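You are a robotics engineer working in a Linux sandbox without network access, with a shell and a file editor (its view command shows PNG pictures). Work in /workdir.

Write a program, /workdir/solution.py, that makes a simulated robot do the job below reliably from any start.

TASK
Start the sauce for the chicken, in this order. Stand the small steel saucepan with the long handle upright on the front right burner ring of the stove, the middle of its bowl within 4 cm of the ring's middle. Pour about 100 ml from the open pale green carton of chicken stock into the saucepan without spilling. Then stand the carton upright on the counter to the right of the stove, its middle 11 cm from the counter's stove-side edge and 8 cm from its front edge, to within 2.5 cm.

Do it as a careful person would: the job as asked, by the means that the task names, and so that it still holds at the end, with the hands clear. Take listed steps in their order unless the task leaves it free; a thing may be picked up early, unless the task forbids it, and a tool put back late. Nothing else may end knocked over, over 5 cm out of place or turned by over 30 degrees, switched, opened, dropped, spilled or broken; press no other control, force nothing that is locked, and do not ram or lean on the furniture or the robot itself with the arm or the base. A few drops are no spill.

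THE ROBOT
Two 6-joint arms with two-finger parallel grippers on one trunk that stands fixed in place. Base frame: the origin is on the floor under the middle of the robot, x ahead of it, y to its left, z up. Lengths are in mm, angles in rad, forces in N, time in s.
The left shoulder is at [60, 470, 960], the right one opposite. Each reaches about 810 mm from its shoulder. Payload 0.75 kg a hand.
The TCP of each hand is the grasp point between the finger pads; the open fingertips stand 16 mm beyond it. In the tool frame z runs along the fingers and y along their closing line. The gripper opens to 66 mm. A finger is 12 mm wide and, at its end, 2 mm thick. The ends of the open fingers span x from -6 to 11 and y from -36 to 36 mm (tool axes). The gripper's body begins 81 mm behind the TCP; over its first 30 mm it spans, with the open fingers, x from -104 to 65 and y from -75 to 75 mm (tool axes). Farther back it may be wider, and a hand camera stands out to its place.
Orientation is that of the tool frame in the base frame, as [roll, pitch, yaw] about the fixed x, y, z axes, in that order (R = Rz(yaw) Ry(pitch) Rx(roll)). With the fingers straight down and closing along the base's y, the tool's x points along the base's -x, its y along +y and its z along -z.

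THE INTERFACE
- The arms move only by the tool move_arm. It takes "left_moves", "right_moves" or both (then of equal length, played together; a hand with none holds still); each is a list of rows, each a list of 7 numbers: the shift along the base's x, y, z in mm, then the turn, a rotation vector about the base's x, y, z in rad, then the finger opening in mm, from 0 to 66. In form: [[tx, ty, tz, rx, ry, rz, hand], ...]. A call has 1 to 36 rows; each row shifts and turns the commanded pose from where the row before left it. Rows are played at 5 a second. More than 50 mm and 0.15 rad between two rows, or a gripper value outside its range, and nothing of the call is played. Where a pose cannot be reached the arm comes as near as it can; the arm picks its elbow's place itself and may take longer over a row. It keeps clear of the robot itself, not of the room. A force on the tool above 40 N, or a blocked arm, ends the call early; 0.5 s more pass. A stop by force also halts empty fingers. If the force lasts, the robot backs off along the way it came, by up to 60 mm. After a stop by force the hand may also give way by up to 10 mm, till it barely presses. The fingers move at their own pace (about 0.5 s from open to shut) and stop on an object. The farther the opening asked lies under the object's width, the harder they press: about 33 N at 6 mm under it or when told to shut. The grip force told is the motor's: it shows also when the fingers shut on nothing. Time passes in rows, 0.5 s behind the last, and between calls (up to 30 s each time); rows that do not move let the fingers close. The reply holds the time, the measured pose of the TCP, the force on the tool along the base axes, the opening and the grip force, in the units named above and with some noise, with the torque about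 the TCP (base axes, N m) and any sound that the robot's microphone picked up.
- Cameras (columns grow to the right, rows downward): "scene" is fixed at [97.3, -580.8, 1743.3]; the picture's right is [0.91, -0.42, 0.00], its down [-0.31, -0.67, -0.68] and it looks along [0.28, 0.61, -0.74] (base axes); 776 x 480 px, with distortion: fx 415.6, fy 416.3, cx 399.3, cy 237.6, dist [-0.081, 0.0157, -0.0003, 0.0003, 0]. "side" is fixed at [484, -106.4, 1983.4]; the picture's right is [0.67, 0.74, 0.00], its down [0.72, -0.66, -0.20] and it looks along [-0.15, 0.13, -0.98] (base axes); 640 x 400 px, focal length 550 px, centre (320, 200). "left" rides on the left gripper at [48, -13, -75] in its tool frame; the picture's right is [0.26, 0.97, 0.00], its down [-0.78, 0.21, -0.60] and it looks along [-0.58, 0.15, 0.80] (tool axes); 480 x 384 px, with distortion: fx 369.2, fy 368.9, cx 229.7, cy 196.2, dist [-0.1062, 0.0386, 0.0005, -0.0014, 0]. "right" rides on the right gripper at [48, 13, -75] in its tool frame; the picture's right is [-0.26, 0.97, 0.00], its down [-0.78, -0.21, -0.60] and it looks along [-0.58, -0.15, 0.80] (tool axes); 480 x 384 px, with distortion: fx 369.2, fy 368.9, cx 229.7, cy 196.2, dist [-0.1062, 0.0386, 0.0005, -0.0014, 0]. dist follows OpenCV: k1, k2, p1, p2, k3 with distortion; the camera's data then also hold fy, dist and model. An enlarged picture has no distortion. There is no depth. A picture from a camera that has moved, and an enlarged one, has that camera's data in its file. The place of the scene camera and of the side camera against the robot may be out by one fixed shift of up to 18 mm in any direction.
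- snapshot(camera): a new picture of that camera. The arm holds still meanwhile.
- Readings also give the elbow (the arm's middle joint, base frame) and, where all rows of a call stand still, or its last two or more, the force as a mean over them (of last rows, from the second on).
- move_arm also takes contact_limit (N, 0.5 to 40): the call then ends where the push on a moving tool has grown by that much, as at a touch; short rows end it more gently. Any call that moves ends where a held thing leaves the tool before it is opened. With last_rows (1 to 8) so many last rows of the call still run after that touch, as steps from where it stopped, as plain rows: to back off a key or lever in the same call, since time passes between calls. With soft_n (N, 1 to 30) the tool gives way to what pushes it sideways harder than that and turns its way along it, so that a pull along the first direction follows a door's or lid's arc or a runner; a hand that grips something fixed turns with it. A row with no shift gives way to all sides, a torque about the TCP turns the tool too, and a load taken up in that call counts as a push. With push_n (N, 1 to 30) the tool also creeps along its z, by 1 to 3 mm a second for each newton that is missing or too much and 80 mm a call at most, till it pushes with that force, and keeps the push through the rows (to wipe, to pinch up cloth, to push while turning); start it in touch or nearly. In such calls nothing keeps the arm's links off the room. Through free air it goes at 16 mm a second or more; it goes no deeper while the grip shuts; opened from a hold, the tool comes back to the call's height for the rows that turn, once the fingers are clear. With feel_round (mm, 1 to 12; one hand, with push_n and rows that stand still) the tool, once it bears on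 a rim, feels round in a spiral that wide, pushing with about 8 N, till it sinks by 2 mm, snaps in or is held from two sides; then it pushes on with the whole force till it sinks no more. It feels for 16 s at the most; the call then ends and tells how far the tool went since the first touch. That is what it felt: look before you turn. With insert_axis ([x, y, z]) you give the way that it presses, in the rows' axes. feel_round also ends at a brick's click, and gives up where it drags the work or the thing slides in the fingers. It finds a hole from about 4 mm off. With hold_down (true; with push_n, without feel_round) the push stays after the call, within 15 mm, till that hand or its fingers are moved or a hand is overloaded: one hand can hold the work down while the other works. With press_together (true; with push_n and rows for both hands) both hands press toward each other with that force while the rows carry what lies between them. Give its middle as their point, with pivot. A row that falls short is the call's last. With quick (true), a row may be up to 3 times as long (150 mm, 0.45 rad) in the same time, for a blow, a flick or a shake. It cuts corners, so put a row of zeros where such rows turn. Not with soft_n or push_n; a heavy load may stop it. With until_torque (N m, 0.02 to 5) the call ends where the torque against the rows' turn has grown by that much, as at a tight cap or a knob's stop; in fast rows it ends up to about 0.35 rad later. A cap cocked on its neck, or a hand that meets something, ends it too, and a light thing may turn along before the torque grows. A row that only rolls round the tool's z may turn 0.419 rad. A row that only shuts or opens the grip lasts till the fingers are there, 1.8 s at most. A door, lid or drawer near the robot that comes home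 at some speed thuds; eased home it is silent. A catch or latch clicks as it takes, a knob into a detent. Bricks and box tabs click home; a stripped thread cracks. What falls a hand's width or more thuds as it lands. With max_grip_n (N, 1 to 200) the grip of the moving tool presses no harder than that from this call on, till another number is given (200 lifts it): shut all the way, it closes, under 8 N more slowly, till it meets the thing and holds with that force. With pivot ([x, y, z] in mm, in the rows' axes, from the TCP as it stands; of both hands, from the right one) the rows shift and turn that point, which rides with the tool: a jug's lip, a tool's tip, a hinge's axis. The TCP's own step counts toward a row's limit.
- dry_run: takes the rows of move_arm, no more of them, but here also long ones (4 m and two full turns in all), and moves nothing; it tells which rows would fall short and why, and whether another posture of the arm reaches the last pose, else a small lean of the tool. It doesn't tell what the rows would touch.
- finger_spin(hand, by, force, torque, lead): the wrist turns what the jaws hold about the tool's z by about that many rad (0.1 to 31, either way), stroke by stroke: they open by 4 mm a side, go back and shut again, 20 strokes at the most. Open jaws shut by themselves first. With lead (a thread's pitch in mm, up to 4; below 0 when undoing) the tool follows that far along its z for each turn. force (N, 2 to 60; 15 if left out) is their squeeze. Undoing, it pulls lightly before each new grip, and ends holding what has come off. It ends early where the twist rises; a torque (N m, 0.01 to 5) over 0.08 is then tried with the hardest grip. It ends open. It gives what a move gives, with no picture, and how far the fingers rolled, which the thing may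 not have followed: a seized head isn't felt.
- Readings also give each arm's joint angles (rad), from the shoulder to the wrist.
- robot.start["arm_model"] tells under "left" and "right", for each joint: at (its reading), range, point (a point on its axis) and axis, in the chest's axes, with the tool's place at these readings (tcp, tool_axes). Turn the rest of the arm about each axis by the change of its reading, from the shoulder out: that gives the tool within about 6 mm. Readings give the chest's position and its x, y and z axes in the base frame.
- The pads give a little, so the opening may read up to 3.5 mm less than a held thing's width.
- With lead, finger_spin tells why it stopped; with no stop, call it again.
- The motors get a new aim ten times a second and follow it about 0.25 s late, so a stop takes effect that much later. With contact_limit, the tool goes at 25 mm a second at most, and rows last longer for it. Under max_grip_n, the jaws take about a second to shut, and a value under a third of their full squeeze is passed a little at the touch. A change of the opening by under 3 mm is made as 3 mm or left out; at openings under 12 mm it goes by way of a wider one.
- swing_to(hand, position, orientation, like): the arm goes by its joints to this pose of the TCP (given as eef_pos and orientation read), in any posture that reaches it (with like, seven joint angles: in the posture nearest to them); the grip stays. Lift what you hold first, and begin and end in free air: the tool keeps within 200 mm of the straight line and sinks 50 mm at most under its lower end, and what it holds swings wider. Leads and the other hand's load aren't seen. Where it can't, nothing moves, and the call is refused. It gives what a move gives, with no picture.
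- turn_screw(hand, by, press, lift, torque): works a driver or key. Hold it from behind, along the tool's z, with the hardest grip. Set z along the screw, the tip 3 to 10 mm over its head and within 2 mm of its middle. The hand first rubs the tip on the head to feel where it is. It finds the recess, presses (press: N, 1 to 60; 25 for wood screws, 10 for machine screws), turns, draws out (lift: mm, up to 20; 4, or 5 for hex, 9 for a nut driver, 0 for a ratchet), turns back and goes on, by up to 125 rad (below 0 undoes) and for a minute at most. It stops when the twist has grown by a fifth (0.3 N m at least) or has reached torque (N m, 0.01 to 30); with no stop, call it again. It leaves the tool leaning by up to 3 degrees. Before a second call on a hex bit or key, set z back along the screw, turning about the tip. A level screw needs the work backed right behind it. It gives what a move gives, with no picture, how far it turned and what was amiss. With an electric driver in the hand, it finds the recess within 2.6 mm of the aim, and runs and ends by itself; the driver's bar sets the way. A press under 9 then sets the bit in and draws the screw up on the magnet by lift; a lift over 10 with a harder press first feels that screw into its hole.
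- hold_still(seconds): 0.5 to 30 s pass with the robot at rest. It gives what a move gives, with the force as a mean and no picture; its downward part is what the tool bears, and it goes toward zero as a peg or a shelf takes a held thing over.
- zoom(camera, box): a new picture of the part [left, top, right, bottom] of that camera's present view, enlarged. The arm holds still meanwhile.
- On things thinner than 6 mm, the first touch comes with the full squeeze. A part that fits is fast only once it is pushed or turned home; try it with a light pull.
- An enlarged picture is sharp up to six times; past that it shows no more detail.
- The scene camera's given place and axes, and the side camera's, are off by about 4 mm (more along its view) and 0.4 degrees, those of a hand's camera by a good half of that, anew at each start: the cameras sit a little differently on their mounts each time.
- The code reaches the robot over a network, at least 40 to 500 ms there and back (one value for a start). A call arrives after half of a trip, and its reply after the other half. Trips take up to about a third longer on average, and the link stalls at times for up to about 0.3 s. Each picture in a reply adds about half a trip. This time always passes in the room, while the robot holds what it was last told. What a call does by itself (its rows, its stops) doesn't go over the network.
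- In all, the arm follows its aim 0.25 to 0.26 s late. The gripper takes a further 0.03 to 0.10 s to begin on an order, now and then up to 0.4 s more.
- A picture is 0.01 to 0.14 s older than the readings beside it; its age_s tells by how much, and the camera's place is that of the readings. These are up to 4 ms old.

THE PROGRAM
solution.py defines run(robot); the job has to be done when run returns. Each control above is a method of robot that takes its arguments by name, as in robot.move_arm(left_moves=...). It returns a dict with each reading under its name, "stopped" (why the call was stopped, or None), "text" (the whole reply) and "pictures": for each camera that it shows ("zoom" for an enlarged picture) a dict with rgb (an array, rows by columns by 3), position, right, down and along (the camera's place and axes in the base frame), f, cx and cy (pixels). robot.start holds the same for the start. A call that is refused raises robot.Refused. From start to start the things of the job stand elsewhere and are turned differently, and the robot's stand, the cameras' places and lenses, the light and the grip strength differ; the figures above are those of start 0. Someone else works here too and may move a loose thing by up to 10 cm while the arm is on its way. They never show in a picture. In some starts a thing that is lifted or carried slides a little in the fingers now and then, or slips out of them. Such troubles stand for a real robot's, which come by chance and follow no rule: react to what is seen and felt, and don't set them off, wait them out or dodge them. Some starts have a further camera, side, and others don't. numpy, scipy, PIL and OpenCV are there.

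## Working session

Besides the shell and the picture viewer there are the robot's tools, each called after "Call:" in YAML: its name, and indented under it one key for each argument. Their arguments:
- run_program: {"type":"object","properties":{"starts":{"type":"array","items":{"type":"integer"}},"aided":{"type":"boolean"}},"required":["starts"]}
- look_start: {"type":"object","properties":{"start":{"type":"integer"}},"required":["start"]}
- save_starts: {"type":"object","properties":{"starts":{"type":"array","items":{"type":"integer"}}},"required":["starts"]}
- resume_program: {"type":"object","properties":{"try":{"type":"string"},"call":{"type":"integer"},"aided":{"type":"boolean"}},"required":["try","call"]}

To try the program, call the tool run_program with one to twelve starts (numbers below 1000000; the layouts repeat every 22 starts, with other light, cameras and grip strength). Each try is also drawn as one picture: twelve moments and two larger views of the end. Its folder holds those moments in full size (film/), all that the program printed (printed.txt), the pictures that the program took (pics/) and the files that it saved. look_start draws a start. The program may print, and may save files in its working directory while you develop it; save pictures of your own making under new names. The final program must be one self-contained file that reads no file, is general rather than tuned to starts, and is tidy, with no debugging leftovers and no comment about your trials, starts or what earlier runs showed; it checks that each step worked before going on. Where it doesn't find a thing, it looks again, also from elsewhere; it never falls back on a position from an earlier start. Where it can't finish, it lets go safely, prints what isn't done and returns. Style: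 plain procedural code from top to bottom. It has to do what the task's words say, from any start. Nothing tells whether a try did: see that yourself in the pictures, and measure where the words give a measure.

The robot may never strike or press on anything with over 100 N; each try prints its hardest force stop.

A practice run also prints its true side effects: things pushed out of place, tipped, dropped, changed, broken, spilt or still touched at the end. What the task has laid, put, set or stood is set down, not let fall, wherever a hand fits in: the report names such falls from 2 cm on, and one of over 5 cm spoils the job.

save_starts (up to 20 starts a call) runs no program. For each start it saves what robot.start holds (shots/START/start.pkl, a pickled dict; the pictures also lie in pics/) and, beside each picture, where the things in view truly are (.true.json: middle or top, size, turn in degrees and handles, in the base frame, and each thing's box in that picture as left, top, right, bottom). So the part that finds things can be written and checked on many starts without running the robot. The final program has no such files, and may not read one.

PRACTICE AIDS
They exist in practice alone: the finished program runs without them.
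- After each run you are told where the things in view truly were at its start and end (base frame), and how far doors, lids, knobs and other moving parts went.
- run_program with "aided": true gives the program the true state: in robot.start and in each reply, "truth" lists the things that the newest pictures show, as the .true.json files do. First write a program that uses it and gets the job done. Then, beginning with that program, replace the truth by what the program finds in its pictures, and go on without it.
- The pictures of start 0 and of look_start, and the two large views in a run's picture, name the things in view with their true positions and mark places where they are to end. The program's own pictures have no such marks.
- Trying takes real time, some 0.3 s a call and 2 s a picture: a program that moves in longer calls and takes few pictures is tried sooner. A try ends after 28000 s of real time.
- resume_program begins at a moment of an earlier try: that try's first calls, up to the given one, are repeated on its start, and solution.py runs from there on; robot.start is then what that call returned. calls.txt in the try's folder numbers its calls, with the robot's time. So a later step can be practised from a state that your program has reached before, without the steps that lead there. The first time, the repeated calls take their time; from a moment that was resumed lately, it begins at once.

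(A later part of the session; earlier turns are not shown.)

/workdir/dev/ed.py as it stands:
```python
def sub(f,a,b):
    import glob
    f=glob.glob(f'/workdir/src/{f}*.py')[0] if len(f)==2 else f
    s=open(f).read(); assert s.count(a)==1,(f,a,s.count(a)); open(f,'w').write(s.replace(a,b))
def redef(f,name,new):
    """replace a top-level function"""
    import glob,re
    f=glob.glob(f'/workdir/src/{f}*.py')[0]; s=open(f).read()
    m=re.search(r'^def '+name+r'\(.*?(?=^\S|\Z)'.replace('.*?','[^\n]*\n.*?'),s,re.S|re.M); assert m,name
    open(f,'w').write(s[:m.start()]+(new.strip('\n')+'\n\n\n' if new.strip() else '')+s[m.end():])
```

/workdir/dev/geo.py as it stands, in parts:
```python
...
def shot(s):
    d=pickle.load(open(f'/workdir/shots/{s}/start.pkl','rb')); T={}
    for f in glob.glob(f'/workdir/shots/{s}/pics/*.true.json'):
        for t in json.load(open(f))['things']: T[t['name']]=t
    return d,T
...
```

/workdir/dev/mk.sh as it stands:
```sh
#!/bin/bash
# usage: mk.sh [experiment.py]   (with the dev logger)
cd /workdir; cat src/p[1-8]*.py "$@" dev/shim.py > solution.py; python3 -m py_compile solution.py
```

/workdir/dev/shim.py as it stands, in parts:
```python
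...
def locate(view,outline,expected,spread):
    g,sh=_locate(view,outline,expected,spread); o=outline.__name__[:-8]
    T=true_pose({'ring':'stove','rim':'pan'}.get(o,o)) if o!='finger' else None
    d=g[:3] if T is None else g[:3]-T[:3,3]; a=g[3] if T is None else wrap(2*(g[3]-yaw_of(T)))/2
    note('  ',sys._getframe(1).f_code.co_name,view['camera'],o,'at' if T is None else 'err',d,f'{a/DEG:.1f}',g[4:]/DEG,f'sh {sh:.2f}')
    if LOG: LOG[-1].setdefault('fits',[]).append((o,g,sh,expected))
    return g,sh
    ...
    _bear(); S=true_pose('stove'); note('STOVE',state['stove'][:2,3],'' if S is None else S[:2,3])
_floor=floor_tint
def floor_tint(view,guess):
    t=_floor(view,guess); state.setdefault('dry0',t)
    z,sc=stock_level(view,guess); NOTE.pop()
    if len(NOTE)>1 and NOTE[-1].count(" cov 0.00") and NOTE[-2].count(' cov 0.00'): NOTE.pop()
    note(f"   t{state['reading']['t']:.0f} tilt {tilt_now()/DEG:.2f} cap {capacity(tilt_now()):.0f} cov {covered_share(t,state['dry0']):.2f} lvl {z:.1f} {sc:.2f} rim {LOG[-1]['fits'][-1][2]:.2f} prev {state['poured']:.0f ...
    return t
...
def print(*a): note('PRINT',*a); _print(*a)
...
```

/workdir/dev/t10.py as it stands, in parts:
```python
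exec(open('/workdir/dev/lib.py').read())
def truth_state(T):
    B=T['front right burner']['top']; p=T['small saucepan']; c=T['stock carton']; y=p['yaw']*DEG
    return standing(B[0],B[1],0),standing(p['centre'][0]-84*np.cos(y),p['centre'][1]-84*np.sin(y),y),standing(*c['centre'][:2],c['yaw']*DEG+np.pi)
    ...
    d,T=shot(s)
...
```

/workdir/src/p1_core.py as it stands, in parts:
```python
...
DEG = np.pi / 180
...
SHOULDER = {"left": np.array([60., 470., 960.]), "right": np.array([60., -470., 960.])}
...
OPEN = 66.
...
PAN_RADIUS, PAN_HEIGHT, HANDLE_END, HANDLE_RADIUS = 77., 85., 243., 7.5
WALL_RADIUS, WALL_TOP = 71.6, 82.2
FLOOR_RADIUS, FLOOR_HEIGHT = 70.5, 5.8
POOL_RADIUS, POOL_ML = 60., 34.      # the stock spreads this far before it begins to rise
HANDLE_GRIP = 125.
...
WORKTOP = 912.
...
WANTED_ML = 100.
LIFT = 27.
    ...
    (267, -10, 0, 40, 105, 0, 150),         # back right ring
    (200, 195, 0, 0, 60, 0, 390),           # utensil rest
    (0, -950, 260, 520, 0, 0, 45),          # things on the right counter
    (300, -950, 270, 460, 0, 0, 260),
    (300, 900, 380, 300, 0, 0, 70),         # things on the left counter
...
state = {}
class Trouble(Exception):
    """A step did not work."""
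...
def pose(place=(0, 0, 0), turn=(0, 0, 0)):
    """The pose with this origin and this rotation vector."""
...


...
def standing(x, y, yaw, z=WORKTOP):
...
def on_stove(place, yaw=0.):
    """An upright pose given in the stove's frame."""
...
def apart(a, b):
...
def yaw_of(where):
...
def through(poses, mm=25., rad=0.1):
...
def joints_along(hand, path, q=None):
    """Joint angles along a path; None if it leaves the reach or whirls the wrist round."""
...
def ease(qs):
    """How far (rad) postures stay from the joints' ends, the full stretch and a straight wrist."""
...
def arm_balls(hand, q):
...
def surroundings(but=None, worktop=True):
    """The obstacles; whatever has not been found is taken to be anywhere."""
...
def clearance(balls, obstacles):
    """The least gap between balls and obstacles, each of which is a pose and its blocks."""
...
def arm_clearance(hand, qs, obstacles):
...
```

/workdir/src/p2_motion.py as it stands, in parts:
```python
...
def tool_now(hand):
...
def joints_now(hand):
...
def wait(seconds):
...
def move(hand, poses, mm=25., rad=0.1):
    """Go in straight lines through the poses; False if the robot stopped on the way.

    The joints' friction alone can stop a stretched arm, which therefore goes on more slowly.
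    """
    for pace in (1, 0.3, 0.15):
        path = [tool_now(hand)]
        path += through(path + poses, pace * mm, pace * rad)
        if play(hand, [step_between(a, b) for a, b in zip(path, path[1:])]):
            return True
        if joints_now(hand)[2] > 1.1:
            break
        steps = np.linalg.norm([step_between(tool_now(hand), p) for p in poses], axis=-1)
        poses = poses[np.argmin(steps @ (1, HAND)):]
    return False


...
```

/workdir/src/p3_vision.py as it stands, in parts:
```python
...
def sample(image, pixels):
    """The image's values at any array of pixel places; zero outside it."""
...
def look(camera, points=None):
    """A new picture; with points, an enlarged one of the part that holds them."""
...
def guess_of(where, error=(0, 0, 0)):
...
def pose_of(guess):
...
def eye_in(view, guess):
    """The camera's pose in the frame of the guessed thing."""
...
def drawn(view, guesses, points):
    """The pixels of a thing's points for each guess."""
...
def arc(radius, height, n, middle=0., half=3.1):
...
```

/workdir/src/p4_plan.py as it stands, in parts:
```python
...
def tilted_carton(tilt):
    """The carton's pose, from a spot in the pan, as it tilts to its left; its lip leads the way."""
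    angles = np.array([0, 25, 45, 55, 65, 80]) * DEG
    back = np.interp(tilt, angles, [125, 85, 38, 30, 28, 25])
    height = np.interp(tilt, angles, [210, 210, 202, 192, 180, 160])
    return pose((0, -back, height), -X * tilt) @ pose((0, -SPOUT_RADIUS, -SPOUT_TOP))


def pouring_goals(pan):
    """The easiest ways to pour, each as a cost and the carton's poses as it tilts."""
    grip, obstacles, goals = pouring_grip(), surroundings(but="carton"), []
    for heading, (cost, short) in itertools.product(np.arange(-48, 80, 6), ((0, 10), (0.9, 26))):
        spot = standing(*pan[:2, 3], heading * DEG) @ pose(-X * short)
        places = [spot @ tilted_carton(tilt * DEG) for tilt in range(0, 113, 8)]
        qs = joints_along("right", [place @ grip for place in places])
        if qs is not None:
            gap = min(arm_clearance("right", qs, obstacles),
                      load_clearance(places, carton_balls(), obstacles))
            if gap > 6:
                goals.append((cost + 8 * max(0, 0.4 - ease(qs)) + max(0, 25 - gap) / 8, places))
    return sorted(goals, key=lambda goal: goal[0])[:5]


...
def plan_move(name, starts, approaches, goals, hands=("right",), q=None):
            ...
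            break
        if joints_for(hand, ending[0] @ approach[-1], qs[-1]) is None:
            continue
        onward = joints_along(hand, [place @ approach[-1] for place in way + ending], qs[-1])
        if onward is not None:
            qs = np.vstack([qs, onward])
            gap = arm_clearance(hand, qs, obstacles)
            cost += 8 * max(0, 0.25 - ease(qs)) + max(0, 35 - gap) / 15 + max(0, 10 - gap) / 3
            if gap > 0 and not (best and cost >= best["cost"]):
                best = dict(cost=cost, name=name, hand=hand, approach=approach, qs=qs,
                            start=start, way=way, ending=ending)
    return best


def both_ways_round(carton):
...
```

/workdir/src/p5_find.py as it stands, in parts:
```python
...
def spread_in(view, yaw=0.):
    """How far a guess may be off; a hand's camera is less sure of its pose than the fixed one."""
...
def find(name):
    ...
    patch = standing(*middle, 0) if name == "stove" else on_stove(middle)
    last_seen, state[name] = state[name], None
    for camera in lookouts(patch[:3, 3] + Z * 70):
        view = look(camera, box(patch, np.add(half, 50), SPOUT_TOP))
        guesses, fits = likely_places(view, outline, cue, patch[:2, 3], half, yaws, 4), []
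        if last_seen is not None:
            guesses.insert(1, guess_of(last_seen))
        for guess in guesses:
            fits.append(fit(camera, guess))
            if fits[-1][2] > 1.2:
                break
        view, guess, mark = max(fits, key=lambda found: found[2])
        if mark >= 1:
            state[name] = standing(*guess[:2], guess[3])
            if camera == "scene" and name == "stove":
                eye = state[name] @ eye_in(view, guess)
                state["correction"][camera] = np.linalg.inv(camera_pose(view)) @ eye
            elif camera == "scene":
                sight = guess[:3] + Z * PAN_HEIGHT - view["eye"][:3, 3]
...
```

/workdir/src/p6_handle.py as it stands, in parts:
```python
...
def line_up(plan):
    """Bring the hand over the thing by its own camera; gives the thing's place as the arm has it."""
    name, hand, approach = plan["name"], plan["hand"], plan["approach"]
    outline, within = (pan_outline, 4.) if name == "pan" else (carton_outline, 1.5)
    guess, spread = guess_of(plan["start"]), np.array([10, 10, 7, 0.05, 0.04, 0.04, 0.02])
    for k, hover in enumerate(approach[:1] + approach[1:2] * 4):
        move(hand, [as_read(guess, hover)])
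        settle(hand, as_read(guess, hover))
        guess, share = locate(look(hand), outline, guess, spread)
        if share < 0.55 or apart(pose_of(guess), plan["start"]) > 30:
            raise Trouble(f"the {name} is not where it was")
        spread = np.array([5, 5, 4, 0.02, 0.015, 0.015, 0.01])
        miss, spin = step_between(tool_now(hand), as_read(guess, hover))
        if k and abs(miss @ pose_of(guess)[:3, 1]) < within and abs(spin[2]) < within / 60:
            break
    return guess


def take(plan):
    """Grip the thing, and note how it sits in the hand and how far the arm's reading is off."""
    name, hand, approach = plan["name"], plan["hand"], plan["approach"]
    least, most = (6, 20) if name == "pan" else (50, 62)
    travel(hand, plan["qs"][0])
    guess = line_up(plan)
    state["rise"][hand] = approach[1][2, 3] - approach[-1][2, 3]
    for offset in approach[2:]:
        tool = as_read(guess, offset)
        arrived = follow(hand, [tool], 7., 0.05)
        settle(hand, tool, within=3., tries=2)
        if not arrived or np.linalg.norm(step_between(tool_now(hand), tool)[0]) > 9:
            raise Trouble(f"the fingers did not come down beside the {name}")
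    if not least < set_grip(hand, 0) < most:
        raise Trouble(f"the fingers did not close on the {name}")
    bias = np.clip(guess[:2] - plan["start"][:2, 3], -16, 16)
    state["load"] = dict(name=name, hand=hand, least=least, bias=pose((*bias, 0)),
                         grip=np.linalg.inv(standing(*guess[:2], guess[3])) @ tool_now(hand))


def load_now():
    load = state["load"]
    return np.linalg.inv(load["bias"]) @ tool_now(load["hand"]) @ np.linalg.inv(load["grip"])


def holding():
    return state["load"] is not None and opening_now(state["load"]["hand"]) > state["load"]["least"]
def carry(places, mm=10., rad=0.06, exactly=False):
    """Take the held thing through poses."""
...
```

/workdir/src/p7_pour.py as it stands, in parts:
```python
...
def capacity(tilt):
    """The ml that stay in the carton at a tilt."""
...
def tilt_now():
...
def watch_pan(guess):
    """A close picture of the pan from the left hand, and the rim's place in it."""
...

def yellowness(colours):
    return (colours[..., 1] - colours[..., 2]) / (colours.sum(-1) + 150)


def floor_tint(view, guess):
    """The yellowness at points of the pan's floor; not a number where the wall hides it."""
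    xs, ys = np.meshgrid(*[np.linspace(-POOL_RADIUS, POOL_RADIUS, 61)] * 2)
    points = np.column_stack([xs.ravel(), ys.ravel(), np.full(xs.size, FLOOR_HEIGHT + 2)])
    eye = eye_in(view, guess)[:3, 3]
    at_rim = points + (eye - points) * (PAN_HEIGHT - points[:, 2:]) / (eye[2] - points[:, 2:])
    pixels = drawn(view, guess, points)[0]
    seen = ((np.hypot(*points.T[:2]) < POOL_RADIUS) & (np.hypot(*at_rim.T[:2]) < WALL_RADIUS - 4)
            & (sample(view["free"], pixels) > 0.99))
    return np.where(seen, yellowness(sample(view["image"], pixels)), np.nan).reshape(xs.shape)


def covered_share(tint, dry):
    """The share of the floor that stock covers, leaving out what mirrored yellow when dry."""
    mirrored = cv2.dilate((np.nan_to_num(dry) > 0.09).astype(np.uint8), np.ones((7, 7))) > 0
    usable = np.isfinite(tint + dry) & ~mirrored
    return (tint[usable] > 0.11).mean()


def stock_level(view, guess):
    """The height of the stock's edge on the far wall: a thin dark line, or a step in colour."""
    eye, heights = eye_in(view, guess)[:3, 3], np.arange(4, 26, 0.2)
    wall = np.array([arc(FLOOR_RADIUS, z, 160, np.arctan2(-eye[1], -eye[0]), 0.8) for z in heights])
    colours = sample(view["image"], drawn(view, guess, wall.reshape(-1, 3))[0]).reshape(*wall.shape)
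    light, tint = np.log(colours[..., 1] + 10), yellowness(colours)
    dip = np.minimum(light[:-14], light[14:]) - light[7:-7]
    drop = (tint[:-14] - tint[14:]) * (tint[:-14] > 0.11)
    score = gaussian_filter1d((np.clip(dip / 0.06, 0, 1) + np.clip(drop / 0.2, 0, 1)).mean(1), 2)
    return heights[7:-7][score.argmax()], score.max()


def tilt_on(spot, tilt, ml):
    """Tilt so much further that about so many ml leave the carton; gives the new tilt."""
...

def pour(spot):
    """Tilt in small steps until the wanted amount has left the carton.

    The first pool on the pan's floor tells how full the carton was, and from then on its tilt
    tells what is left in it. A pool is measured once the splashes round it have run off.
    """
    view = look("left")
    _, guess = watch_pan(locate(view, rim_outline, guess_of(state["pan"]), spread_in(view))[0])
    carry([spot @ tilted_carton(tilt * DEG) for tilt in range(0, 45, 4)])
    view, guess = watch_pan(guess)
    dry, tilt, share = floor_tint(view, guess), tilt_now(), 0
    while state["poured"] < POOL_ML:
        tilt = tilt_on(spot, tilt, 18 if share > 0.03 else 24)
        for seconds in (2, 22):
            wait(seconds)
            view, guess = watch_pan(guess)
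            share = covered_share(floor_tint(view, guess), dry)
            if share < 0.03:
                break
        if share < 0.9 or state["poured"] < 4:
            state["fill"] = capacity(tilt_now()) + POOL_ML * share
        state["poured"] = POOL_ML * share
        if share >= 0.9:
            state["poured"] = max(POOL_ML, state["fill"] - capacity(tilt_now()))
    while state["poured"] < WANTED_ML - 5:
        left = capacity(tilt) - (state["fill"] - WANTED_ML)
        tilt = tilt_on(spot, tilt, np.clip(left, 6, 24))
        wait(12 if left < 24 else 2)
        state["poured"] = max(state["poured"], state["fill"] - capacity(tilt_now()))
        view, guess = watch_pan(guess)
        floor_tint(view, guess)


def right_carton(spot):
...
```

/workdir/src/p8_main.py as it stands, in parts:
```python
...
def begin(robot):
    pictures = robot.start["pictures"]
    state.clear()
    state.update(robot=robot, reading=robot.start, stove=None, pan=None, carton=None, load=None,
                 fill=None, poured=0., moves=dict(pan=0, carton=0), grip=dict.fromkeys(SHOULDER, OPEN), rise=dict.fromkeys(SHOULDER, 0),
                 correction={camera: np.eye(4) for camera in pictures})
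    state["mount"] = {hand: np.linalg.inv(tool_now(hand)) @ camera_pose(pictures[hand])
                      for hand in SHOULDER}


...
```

View /workdir/dev/m1.png

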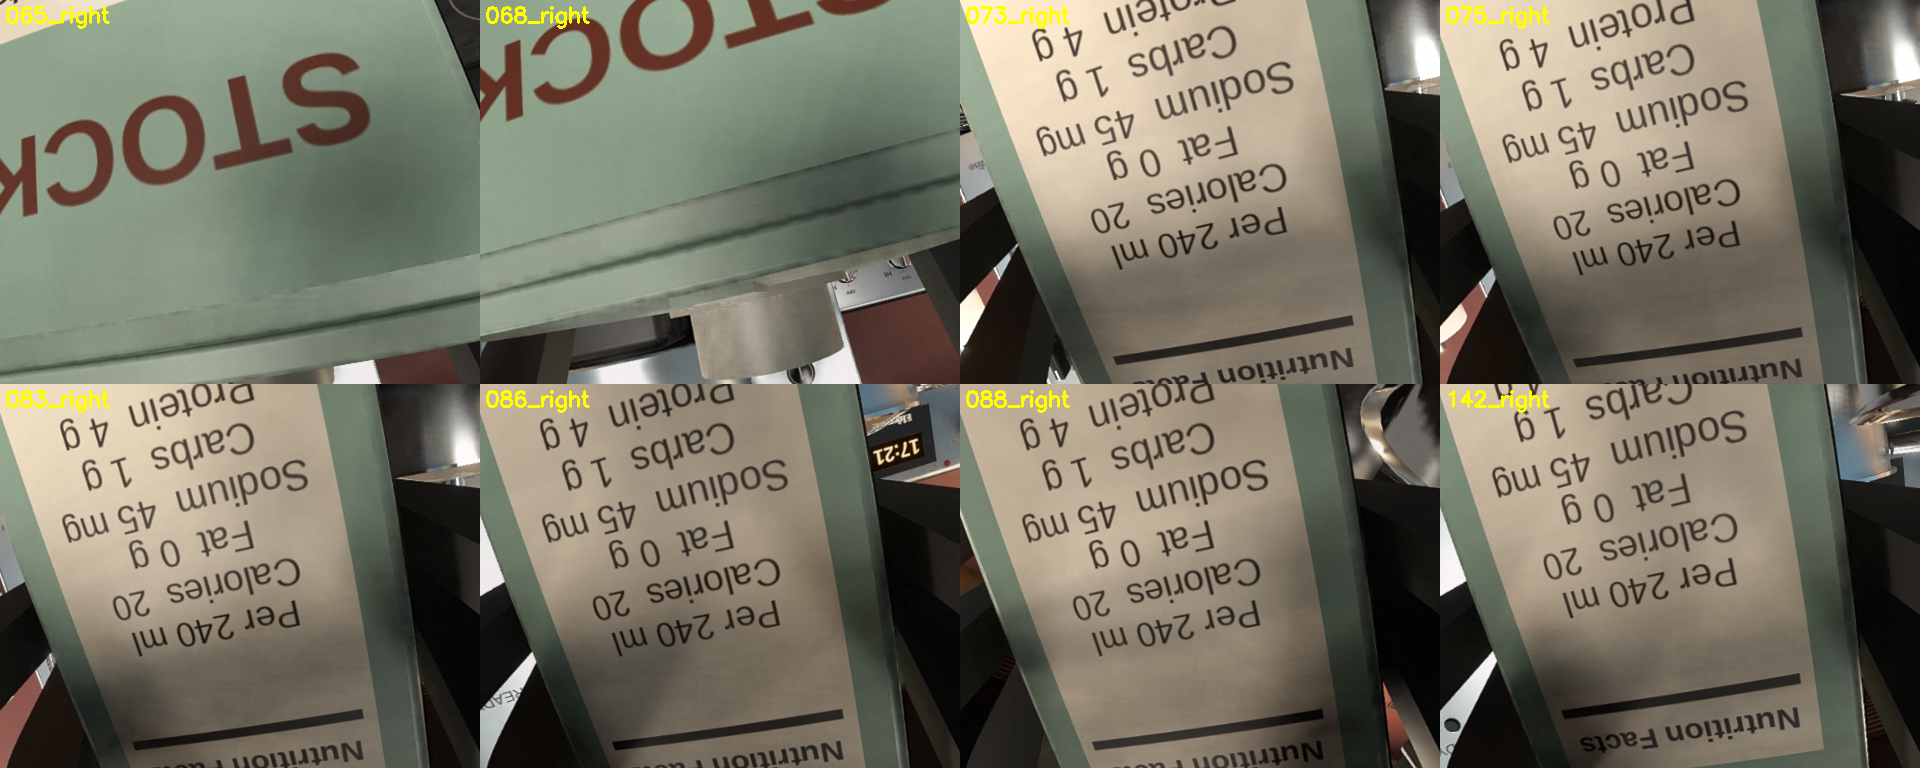

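```bash
cd /workdir && export OMP_NUM_THREADS=1 && cp -r src dev/src_v3 && cat > /tmp/e1.py <<'E'
exec(open('/workdir/dev/ed.py').read())
sub('p1',"""    (200, 195, 0, 0, 60, 0, 390),           # utensil rest
""","""    (200, 195, 0, 0, 60, 0, 390),           # utensil rest
    (-110, -150, 0, 0, 16, 0, 11),          # the carton's cap
""")
sub('p2',"if joints_now(hand)[2] > 1.1:","if joints_now(hand)[2] > 1.4:")
sub('p4',"[125, 85, 38, 30, 28, 25]","[125, 75, 24, 12, 8, 5]")
sub('p4',"""    for heading, (cost, short) in itertools.product(np.arange(-48, 80, 6), ((0, 10), (0.9, 26))):
        spot = standing(*pan[:2, 3], heading * DEG) @ pose(-X * short)
""","""    off_middle = (0, (0, 0, 0)), (0.6, (-12, -10, 0)), (1.6, (-26, -20, 0))
    for heading, (cost, shift) in itertools.product(np.arange(-48, 80, 6), off_middle):
        spot = standing(*pan[:2, 3], heading * DEG) @ pose(shift)
""")
sub('p5',"""            fits.append(fit(camera, guess))
            if fits[-1][2] > 1.2:
""","""            view, guess, mark = fit(camera, guess)
            as_expected = last_seen is not None and apart(pose_of(guess), last_seen) < 30
            fits.append((view, guess, mark + 0.15 * as_expected))
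            if mark > 1.2:
""")
sub('p6',"""    outline, within = (pan_outline, 4.) if name == "pan" else (carton_outline, 1.5)
""","""    outline, least, within = (pan_outline, 0.42, 4) if name == "pan" else (carton_outline, 0.55, 1.5)
""")
sub('p6',"if share < 0.55 or","if share < least or")
sub('p6','''"""Grip the thing, and note how it sits in the hand and how far the arm's reading is off."""''',
        '''"""Grip the thing and lift it; note how it sits in the hand and how far the reading is off."""''')
sub('p6',"""@ tool_now(hand))


def load_now""","""@ tool_now(hand))
    for _ in range(4):
        carry(plan["way"][:1])
        if load_now()[2, 3] > WORKTOP + LIFT / 2:
            return
    raise Trouble(f"the {name} does not come up")


def load_now""")
redef('p7','yellowness','')
redef('p7','stock_level','')
redef('p7','floor_tint','''
def floor_tint(view, guess):
    """The yellowness at points of the pan's floor; not a number where the floor is hidden."""
    xs, ys = np.meshgrid(*[np.linspace(-POOL_RADIUS, POOL_RADIUS, 61)] * 2)
    points = np.column_stack([xs.ravel(), ys.ravel(), np.full(xs.size, FLOOR_HEIGHT + 2)])
    eye = eye_in(view, guess)[:3, 3]
    at_rim = points + (eye - points) * (PAN_HEIGHT - points[:, 2:]) / (eye[2] - points[:, 2:])
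    pixels = drawn(view, guess, points)[0]
    seen = ((np.hypot(*points.T[:2]) < POOL_RADIUS) & (np.hypot(*at_rim.T[:2]) < WALL_RADIUS - 4)
            & (sample(view["free"], pixels) > 0.99))
    if seen.mean() < 0.1:
        raise Trouble("the pan's floor is not to be seen")
    _, green, blue = np.log(sample(view["image"], pixels) + 15).T
    return np.where(seen, green - blue, np.nan).reshape(xs.shape)
''')
redef('p7','covered_share','''
def covered_share(tint, dry):
    """The share of the floor that is clearly yellower than what it mirrored when dry."""
    wet = np.clip(cv2.dilate(np.nan_to_num(dry), np.ones((5, 5))) + 0.2, 0.42, 0.54)
    return (tint > wet)[np.isfinite(tint)].mean()
''')
redef('p7','pour','''
def pour(spot):
    """Tilt in small steps until the wanted amount has left the carton.

    The first pool on the pan's floor tells how full the carton was, and from then on its tilt
    tells what is left in it. A pool is measured once the splashes round it have run off.
    """
    view = look("left")
    _, guess = watch_pan(locate(view, rim_outline, guess_of(state["pan"]), spread_in(view))[0])
    carry([spot @ tilted_carton(tilt * DEG) for tilt in range(0, 45, 4)])
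    view, guess = watch_pan(guess)
    dry, tilt, share, fills = floor_tint(view, guess), tilt_now(), 0, []
    while state["fill"] is None:
        tilt = tilt_on(spot, tilt, 18 if share > 0.03 else 24)
        for seconds in (2, 22):
            wait(seconds)
            view, guess = watch_pan(guess)
            share = covered_share(floor_tint(view, guess), dry)
            if share < 0.03:
                break
        state["poured"] = POOL_ML * share
        fills.append(capacity(tilt_now()) + state["poured"])
        if share > 0.7:
            state["fill"] = max(fills[-2:])
    while True:
        state["poured"] = max(state["poured"], state["fill"] - capacity(tilt_now()))
        if state["poured"] > WANTED_ML - 12:
            return
        missing = capacity(tilt) - (state["fill"] - WANTED_ML) - 4
        tilt = tilt_on(spot, tilt, np.clip(missing, 6, 24))
        wait(12 if missing < 24 else 2)
        _, guess = watch_pan(guess)
''')
sub('p8',"""                 fill=None, poured=0., moves=dict(pan=0, carton=0), grip=dict.fromkeys(SHOULDER, OPEN), rise=dict.fromkeys(SHOULDER, 0),
""","""                 fill=None, poured=0., moves=dict(pan=0, carton=0),
                 grip=dict.fromkeys(SHOULDER, OPEN), rise=dict.fromkeys(SHOULDER, 0),
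""")
sub('p1',"""FLOOR_RADIUS, FLOOR_HEIGHT = 70.5, 5.8
""","""FLOOR_HEIGHT = 5.8
""")
sub('/workdir/dev/shim.py',"_floor=floor_tint",'''def stock_level(view, guess):
    eye, heights = eye_in(view, guess)[:3, 3], np.arange(4, 26, 0.2)
    wall = np.array([arc(70.5, z, 160, np.arctan2(-eye[1], -eye[0]), 0.8) for z in heights])
    colours = sample(view["image"], drawn(view, guess, wall.reshape(-1, 3))[0]).reshape(*wall.shape)
    light, tint = np.log(colours[..., 1] + 10), (colours[..., 1] - colours[..., 2]) / (colours.sum(-1) + 150)
    dip = np.minimum(light[:-14], light[14:]) - light[7:-7]
    drop = (tint[:-14] - tint[14:]) * (tint[:-14] > 0.11)
    score = gaussian_filter1d((np.clip(dip / 0.06, 0, 1) + np.clip(drop / 0.2, 0, 1)).mean(1), 2)
    return heights[7:-7][score.argmax()], score.max()
_floor=floor_tint''')
E
python3 /tmp/e1.py && cat dev/t19.py && time python3 dev/t19.py 0,1,8,10,18,5,16
```

```text
exec(open('/workdir/dev/t12.py').read().split('\nif __name__')[0])
def trial(s,rng,k):
    d,T=shot(s)
    class R: start=d
    begin(R); S,P,C=truth_state(T); n=lambda mm,deg=0: pose((*rng.uniform(-mm,mm,2),0))
    jig=lambda W,mm,deg: n(mm)@W@turn(Z*rng.uniform(-deg,deg)*DEG)
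    S=n(5)@S; state.update(stove=S,pan=jig(P,5,2),carton=jig(C,6,3)); t=time.time(); C=state['carton']
    p=plan_pan_to_ring(); out=f'{s} PAN {gs(p)}'
    if p is None: return out
    state['pan']=jig(p['ending'][0],10,6)
    goals=pouring_goals(state['pan']); st=plan_carton_to_stage(goals)
    out+=f' | STAGE {gs(st)}'
    if st:
        state['carton']=jig(st['ending'][0],9,4); plan=plan_pouring(state['carton'],goals); out+=f" | POUR {gs(plan)}"
        if plan:
            out+=' q2 %.2f'%plan['qs'][:,2].min()
            balls = np.vstack([arm_balls("right", q) for q in plan["qs"][::2]])
            swept = np.array([(x, y, 0, 0, r, z - r, z + r) for x, y, z, r in balls])
            busy = [(np.eye(4), swept)] + [carton_blocks(place) for place in plan["ending"]]
            q = plan_view("left", apply(state["pan"], Z * 35), yaw_of(plan['ending'][0]) / DEG - np.array([85, 65, 105, 45]),(54, 48, 60), (300, 360, 430, 500), busy)
            on=plan_carton_to_place([plan['ending'][0]],[(0,plan['approach'][-1:])],100,plan['qs'][-len(plan['ending'])])
            out+=f" | {'NONE view' if q is None else ''} ON {gs(on)}"
    import re
    return re.sub(r'z\[.*?\] ','',out)+f' {time.time()-t:.0f}s'
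if __name__=='__main__':
    rng=np.random.default_rng(int(time.time()))
    for s in map(int,sys.argv[1].split(',')): print(trial(s,rng,0),flush=True)
0 PAN l c1.5 e0.28 g55 yaw-170 | STAGE r c3.9 e0.51 g25 yaw15 | POUR r c2.6 e0.50 g31 yaw12 q2 1.04 |  ON r c0.9 e0.71 g54 yaw0 7s
1 PAN r c1.8 e0.25 g47 yaw-170 | STAGE r c9.5 e0.22 g2 yaw0 | POUR r c3.2 e0.43 g18 yaw12 q2 1.17 |  ON r c0.9 e0.37 g44 yaw0 9s
8 PAN l c0.1 e0.57 g66 yaw110 | STAGE NONE 4s
10 PAN r c0.5 e0.45 g63 yaw130 | STAGE r c6.1 e0.43 g34 yaw60 | POUR r c4.0 e0.23 g18 yaw-36 q2 1.30 |  ON r c1.4 e0.48 g44 yaw-45 25s
18 PAN l c0.1 e0.54 g66 yaw110 | STAGE r c6.3 e0.31 g17 yaw15 | POUR r c4.1 e0.26 g18 yaw30 q2 0.64 |  ON r c1.8 e0.28 g22 yaw0 7s
5 PAN l c0.1 e0.62 g66 yaw110 | STAGE r c4.6 e0.40 g36 yaw-15 | POUR r c3.1 e0.28 g18 yaw12 q2 1.76 |  ON r c0.9 e0.35 g44 yaw0 12s
16 PAN l c0.3 e0.43 g63 yaw110 | STAGE r c4.6 e0.45 g17 yaw15 | POUR r c2.3 e0.43 g31 yaw6 q2 0.92 |  ON r c0.9 e0.81 g54 yaw0 5s
real	1m9.538s
user	1m9.352s
sys	0m0.104s
```

```bash
cd /workdir && export OMP_NUM_THREADS=1 && (python3 dev/t19.py 8,8,8,8,8,8,8,8 > /tmp/a.txt & python3 dev/t19.py 18,18,18,1,1,1,1,8 > /tmp/b.txt; wait; cat /tmp/a.txt /tmp/b.txt); cat dev/t12.py | head -30
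```

```text
8 PAN l c0.1 e0.50 g66 yaw110 | STAGE r c6.2 e0.20 g15 yaw15 | POUR r c4.0 e0.29 g18 yaw24 q2 0.65 |  ON r c1.0 e0.40 g33 yaw0 10s
8 PAN l c0.1 e0.53 g66 yaw110 | STAGE r c6.1 e0.33 g11 yaw15 | POUR r c3.4 e0.36 g31 yaw24 q2 0.78 |  ON r c0.9 e0.40 g42 yaw0 6s
8 PAN l c0.1 e0.58 g66 yaw110 | STAGE r c7.6 e0.23 g10 yaw15 | POUR r c4.6 e0.25 g16 yaw30 q2 0.60 |  ON r c2.2 e0.28 g16 yaw0 9s
8 PAN l c0.1 e0.53 g66 yaw110 | STAGE r c9.7 e0.24 g3 yaw15 | POUR r c4.0 e0.26 g18 yaw30 q2 0.65 |  ON r c1.8 e0.26 g22 yaw0 7s
8 PAN l c0.1 e0.51 g66 yaw110 | STAGE r c7.8 e0.25 g7 yaw15 | POUR r c4.1 e0.26 g18 yaw30 q2 0.72 |  ON r c1.5 e0.28 g26 yaw0 11s
8 PAN l c0.1 e0.56 g66 yaw110 | STAGE NONE 4s
8 PAN l c0.1 e0.51 g66 yaw110 | STAGE r c8.1 e0.25 g6 yaw15 | POUR r c3.7 e0.33 g31 yaw24 q2 0.73 |  ON r c0.9 e0.41 g37 yaw0 6s
8 PAN l c0.1 e0.51 g66 yaw110 | STAGE r c10.1 e0.32 g5 yaw15 | POUR r c4.6 e0.27 g28 yaw24 q2 0.62 |  ON r c1.4 e0.41 g28 yaw0 6s
18 PAN l c0.1 e0.53 g66 yaw110 | STAGE r c6.2 e0.20 g15 yaw15 | POUR r c4.0 e0.29 g18 yaw24 q2 0.65 |  ON r c1.0 e0.40 g33 yaw0 11s
18 PAN l c0.1 e0.55 g66 yaw110 | STAGE r c6.1 e0.33 g11 yaw15 | POUR r c3.4 e0.36 g31 yaw24 q2 0.78 |  ON r c0.9 e0.40 g42 yaw0 6s
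18 PAN l c0.1 e0.59 g66 yaw110 | STAGE r c7.6 e0.23 g10 yaw15 | POUR r c4.6 e0.25 g16 yaw30 q2 0.60 |  ON r c2.2 e0.28 g16 yaw0 6s
1 PAN r c1.6 e0.25 g46 yaw-170 | STAGE r c7.6 e0.24 g4 yaw0 | POUR r c2.9 e0.41 g31 yaw12 q2 1.20 |  ON r c0.9 e0.41 g54 yaw0 6s
1 PAN r c1.9 e0.24 g47 yaw-170 | STAGE r c6.1 e0.38 g7 yaw0 | POUR r c2.4 e0.42 g31 yaw12 q2 1.27 |  ON r c0.9 e0.42 g54 yaw0 8s
1 PAN r c1.9 e0.22 g46 yaw-170 | STAGE NONE 6s
1 PAN r c1.8 e0.22 g46 yaw-170 | STAGE r c6.3 e0.25 g7 yaw0 | POUR r c2.5 e0.43 g31 yaw12 q2 1.23 |  ON r c0.9 e0.36 g54 yaw0 5s
8 PAN l c0.1 e0.51 g66 yaw110 | STAGE r c10.1 e0.32 g5 yaw15 | POUR r c4.6 e0.27 g28 yaw24 q2 0.62 |  ON r c1.4 e0.41 g28 yaw0 6s
exec(open('/workdir/dev/t10.py').read().split("if __name__")[0])
def gs(p):
    if p is None: return 'NONE'
    z=p['approach'][0][:3,2]; return f"{p['hand'][0]} c{p['cost']:.1f} z{z.round(1)} e{ease(p['qs']):.2f} g{arm_clearance(p['hand'],p['qs'],surroundings(but=p['name'])):.0f} yaw{yaw_of(p['ending'][0])/DEG:.0f}"
if __name__=='__main__':
  for s in range(int(sys.argv[1]),int(sys.argv[2])):
    d,T=shot(s)
    class R: start=d
    begin(R); S,P,C=truth_state(T); state['stove']=S; t=time.time()
    b=[plan_view("right", apply(S,(0,50,0)), h + np.array([0, -12, 12]), (55, 65, 45), (350, 400, 460)) is not None for h in (50,15,80,-15)]
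    state.update(pan=P,carton=C)
    p=plan_pan_to_ring(); t1=time.time()-t; state['pan']=p['ending'][0]
    goals=pouring_goals(state['pan']); direct=plan_pouring(C,goals); st=plan_carton_to_stage(goals); t2=time.time()-t
    print(s,'PAN',gs(p),'| dir',direct and round(direct['cost'],1),'| STAGE',gs(st),end=' ')
    if st:
        state['carton']=st['ending'][0]; plan=plan_pouring(state['carton'],goals); heading=yaw_of(plan['ending'][0])
        balls = np.vstack([arm_balls("right", q) for q in plan["qs"][::2]])
        swept = np.array([(x, y, 0, 0, r, z - r, z + r) for x, y, z, r in balls])
        busy = [(np.eye(4), swept)] + [carton_blocks(place) for place in plan["ending"]]
        q = plan_view("left", apply(state["pan"], Z * 35), heading / DEG - np.array([85, 65, 105, 45]),(54, 48, 60), (300, 360, 430, 500), busy)
        eye=None if q is None else ((tool_pose('left',q)@state['mount']['left'])[:3,3]-S[:3,3]).round()
        on=plan_carton_to_place([plan['ending'][0]],[(0,plan['approach'][-1:])],100,plan['qs'][-len(plan['ending'])])
        print('| POUR',gs(plan).replace('z[ 1.   0.  -0.3]',''),'| ON',gs(on).replace('z[ 1.   0.  -0.3]',''),end=' ')
    print(round(t1),round(t2),round(time.time()-t),flush=True)
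```

```bash
cd /workdir && export OMP_NUM_THREADS=1 && cat > dev/t37.py <<'E'
exec(open('/workdir/dev/t12.py').read().split('\nif __name__')[0])
for s in (8,1):
    d,T=shot(s)
    class R: start=d
    begin(R); S,P,C=truth_state(T); state.update(stove=S,pan=on_stove((0,0),110*DEG),carton=C); print(s,S[:2,3])
    obs=surroundings(but='carton',worktop=False)
    for start in both_ways_round(C):
      for pitch,x in ((80,10),(65,10),(58,10),(50,10),(50,20),(45,16),(40,22),(35,26),(30,26),(20,26),(10,26)):
        for gz in (137,):
          grip=pose((x,0,gz),Y*(90+pitch)*DEG); best=None
          for back,side in ((-50,30),(-50,-30),(-20,30),(-20,-30),(10,0),(10,30),(10,-30),(-20,50),(-20,-50)):
            ap=[pose(sh)@grip for sh in ((back,side,80),(-4,0,55),(0,0,0))]
            qs=joints_along('right',through([start@p for p in ap[:1]+ap],40,0.2))
            if qs is None: continue
            g=[arm_clearance('right',[q],obs) for q in qs]
            if best is None or min(g)>best[0]:
                k=int(np.argmin(g)); B=arm_balls('right',qs[k]); gb=[clearance(b[None],obs) for b in B]
                best=(min(g),back,side,np.round(g),int(np.argmin(gb)),(B[np.argmin(gb),:3]-S[:3,3]).round(),round(ease(qs),2))
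          if best: print('  yaw %.0f'%(yaw_of(start)/DEG),pitch,x,gz,'%.0f'%best[0],*best[1:])
E
python3 dev/t37.py
```

```text
Traceback (most recent call last):
  File "/workdir/dev/t37.py", line 5, in <module>
    begin(R); S,P,C=truth_state(T); state.update(stove=S,pan=on_stove((0,0),110*DEG),carton=C); print(s,S[:2,3])
                                                             ~~~~~~~~^^^^^^^^^^^^^^^
  File "<string>", line 107, in on_stove
ValueError: matmul: Input operand 0 does not have enough dimensions (has 0, gufunc core with signature (n?,k),(k,m?)->(n?,m?) requires 1)
```

```bash
cd /workdir && export OMP_NUM_THREADS=1 && sed -i "s/state.update(stove=S,pan=/state['stove']=S; state.update(pan=/" dev/t37.py && python3 dev/t37.py
```

```text
8 [560. 150.]
  yaw 90 50 10 137 10 10 30 [41. 25. 10. 10. 10.] 0 [   7. -288.  267.] 0.09
  yaw 90 45 16 137 9 10 30 [41. 25.  9. 10. 10.] 0 [   7. -288.  261.] 0.29
  yaw 90 40 22 137 10 10 30 [41. 25. 10. 11. 10.] 0 [   7. -288.  255.] 0.41
  yaw 90 35 26 137 9 -20 30 [24. 15.  9. 10. 11.] 0 [   7. -289.  248.] 0.52
  yaw 90 30 26 137 6 -20 30 [22. 13.  6.  7.  8.] 0 [   7. -294.  241.] 0.63
  yaw 90 20 26 137 1 -20 30 [19.  9.  1.  2.  7.] 0 [   7. -301.  226.] 0.65
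  yaw 90 10 26 137 -2 -20 50 [37. 16. -2. -0. 17.] 0 [   7. -306.  209.] 0.63
1 [610.   0.]
  yaw 90 50 10 137 10 -20 30 [25. 16. 10. 10. 10.] 0 [   7. -288.  267.] 0.28
  yaw 90 50 20 137 11 -20 30 [30. 22. 12. 11. 11.] 9 [ -48. -345.  322.] 0.24
  yaw 90 45 16 137 9 10 30 [41. 25.  9. 10. 10.] 0 [   7. -288.  261.] 0.39
  yaw 90 40 22 137 10 -20 50 [43. 24. 10. 11. 10.] 0 [   7. -288.  255.] 0.48
  yaw 90 35 26 137 9 -20 50 [42. 24.  9. 10. 11.] 0 [   7. -289.  248.] 0.56
  yaw 90 30 26 137 6 -20 50 [41. 21.  6.  7.  8.] 0 [   7. -294.  241.] 0.63
  yaw 90 20 26 137 1 10 0 [10.  1.  2.  7.] 0 [   7. -301.  226.] 0.64
  yaw 90 10 26 137 -2 -20 30 [18.  7. -2. -0. 17.] 0 [   7. -306.  209.] 0.61
```

```bash
cd /workdir && cat > /tmp/e2.py <<'E'
exec(open('/workdir/dev/ed.py').read())
sub('p4','if gap > 0 and not','if gap > -6 and not')
E
python3 /tmp/e2.py && cat > dev/e_slide.py <<'E'

_move=move
def move(hand,*a,**k):
    held=state['load'] is not None and state['load']['hand']==hand
    if held and 'seen' not in state['load']:
        state['load']['seen']=1; state['robot'].snapshot(camera=hand)
    r=_move(hand,*a,**k)
    if held and sys._getframe(1).f_code.co_name=='follow':
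        state['load']['seen']+=1
        if state['load']['name']=='carton' or state['load']['seen']%2==0: state['robot'].snapshot(camera=hand)
    return r
E
dev/mk.sh dev/e_slide.py
```

```text
(no output)
```

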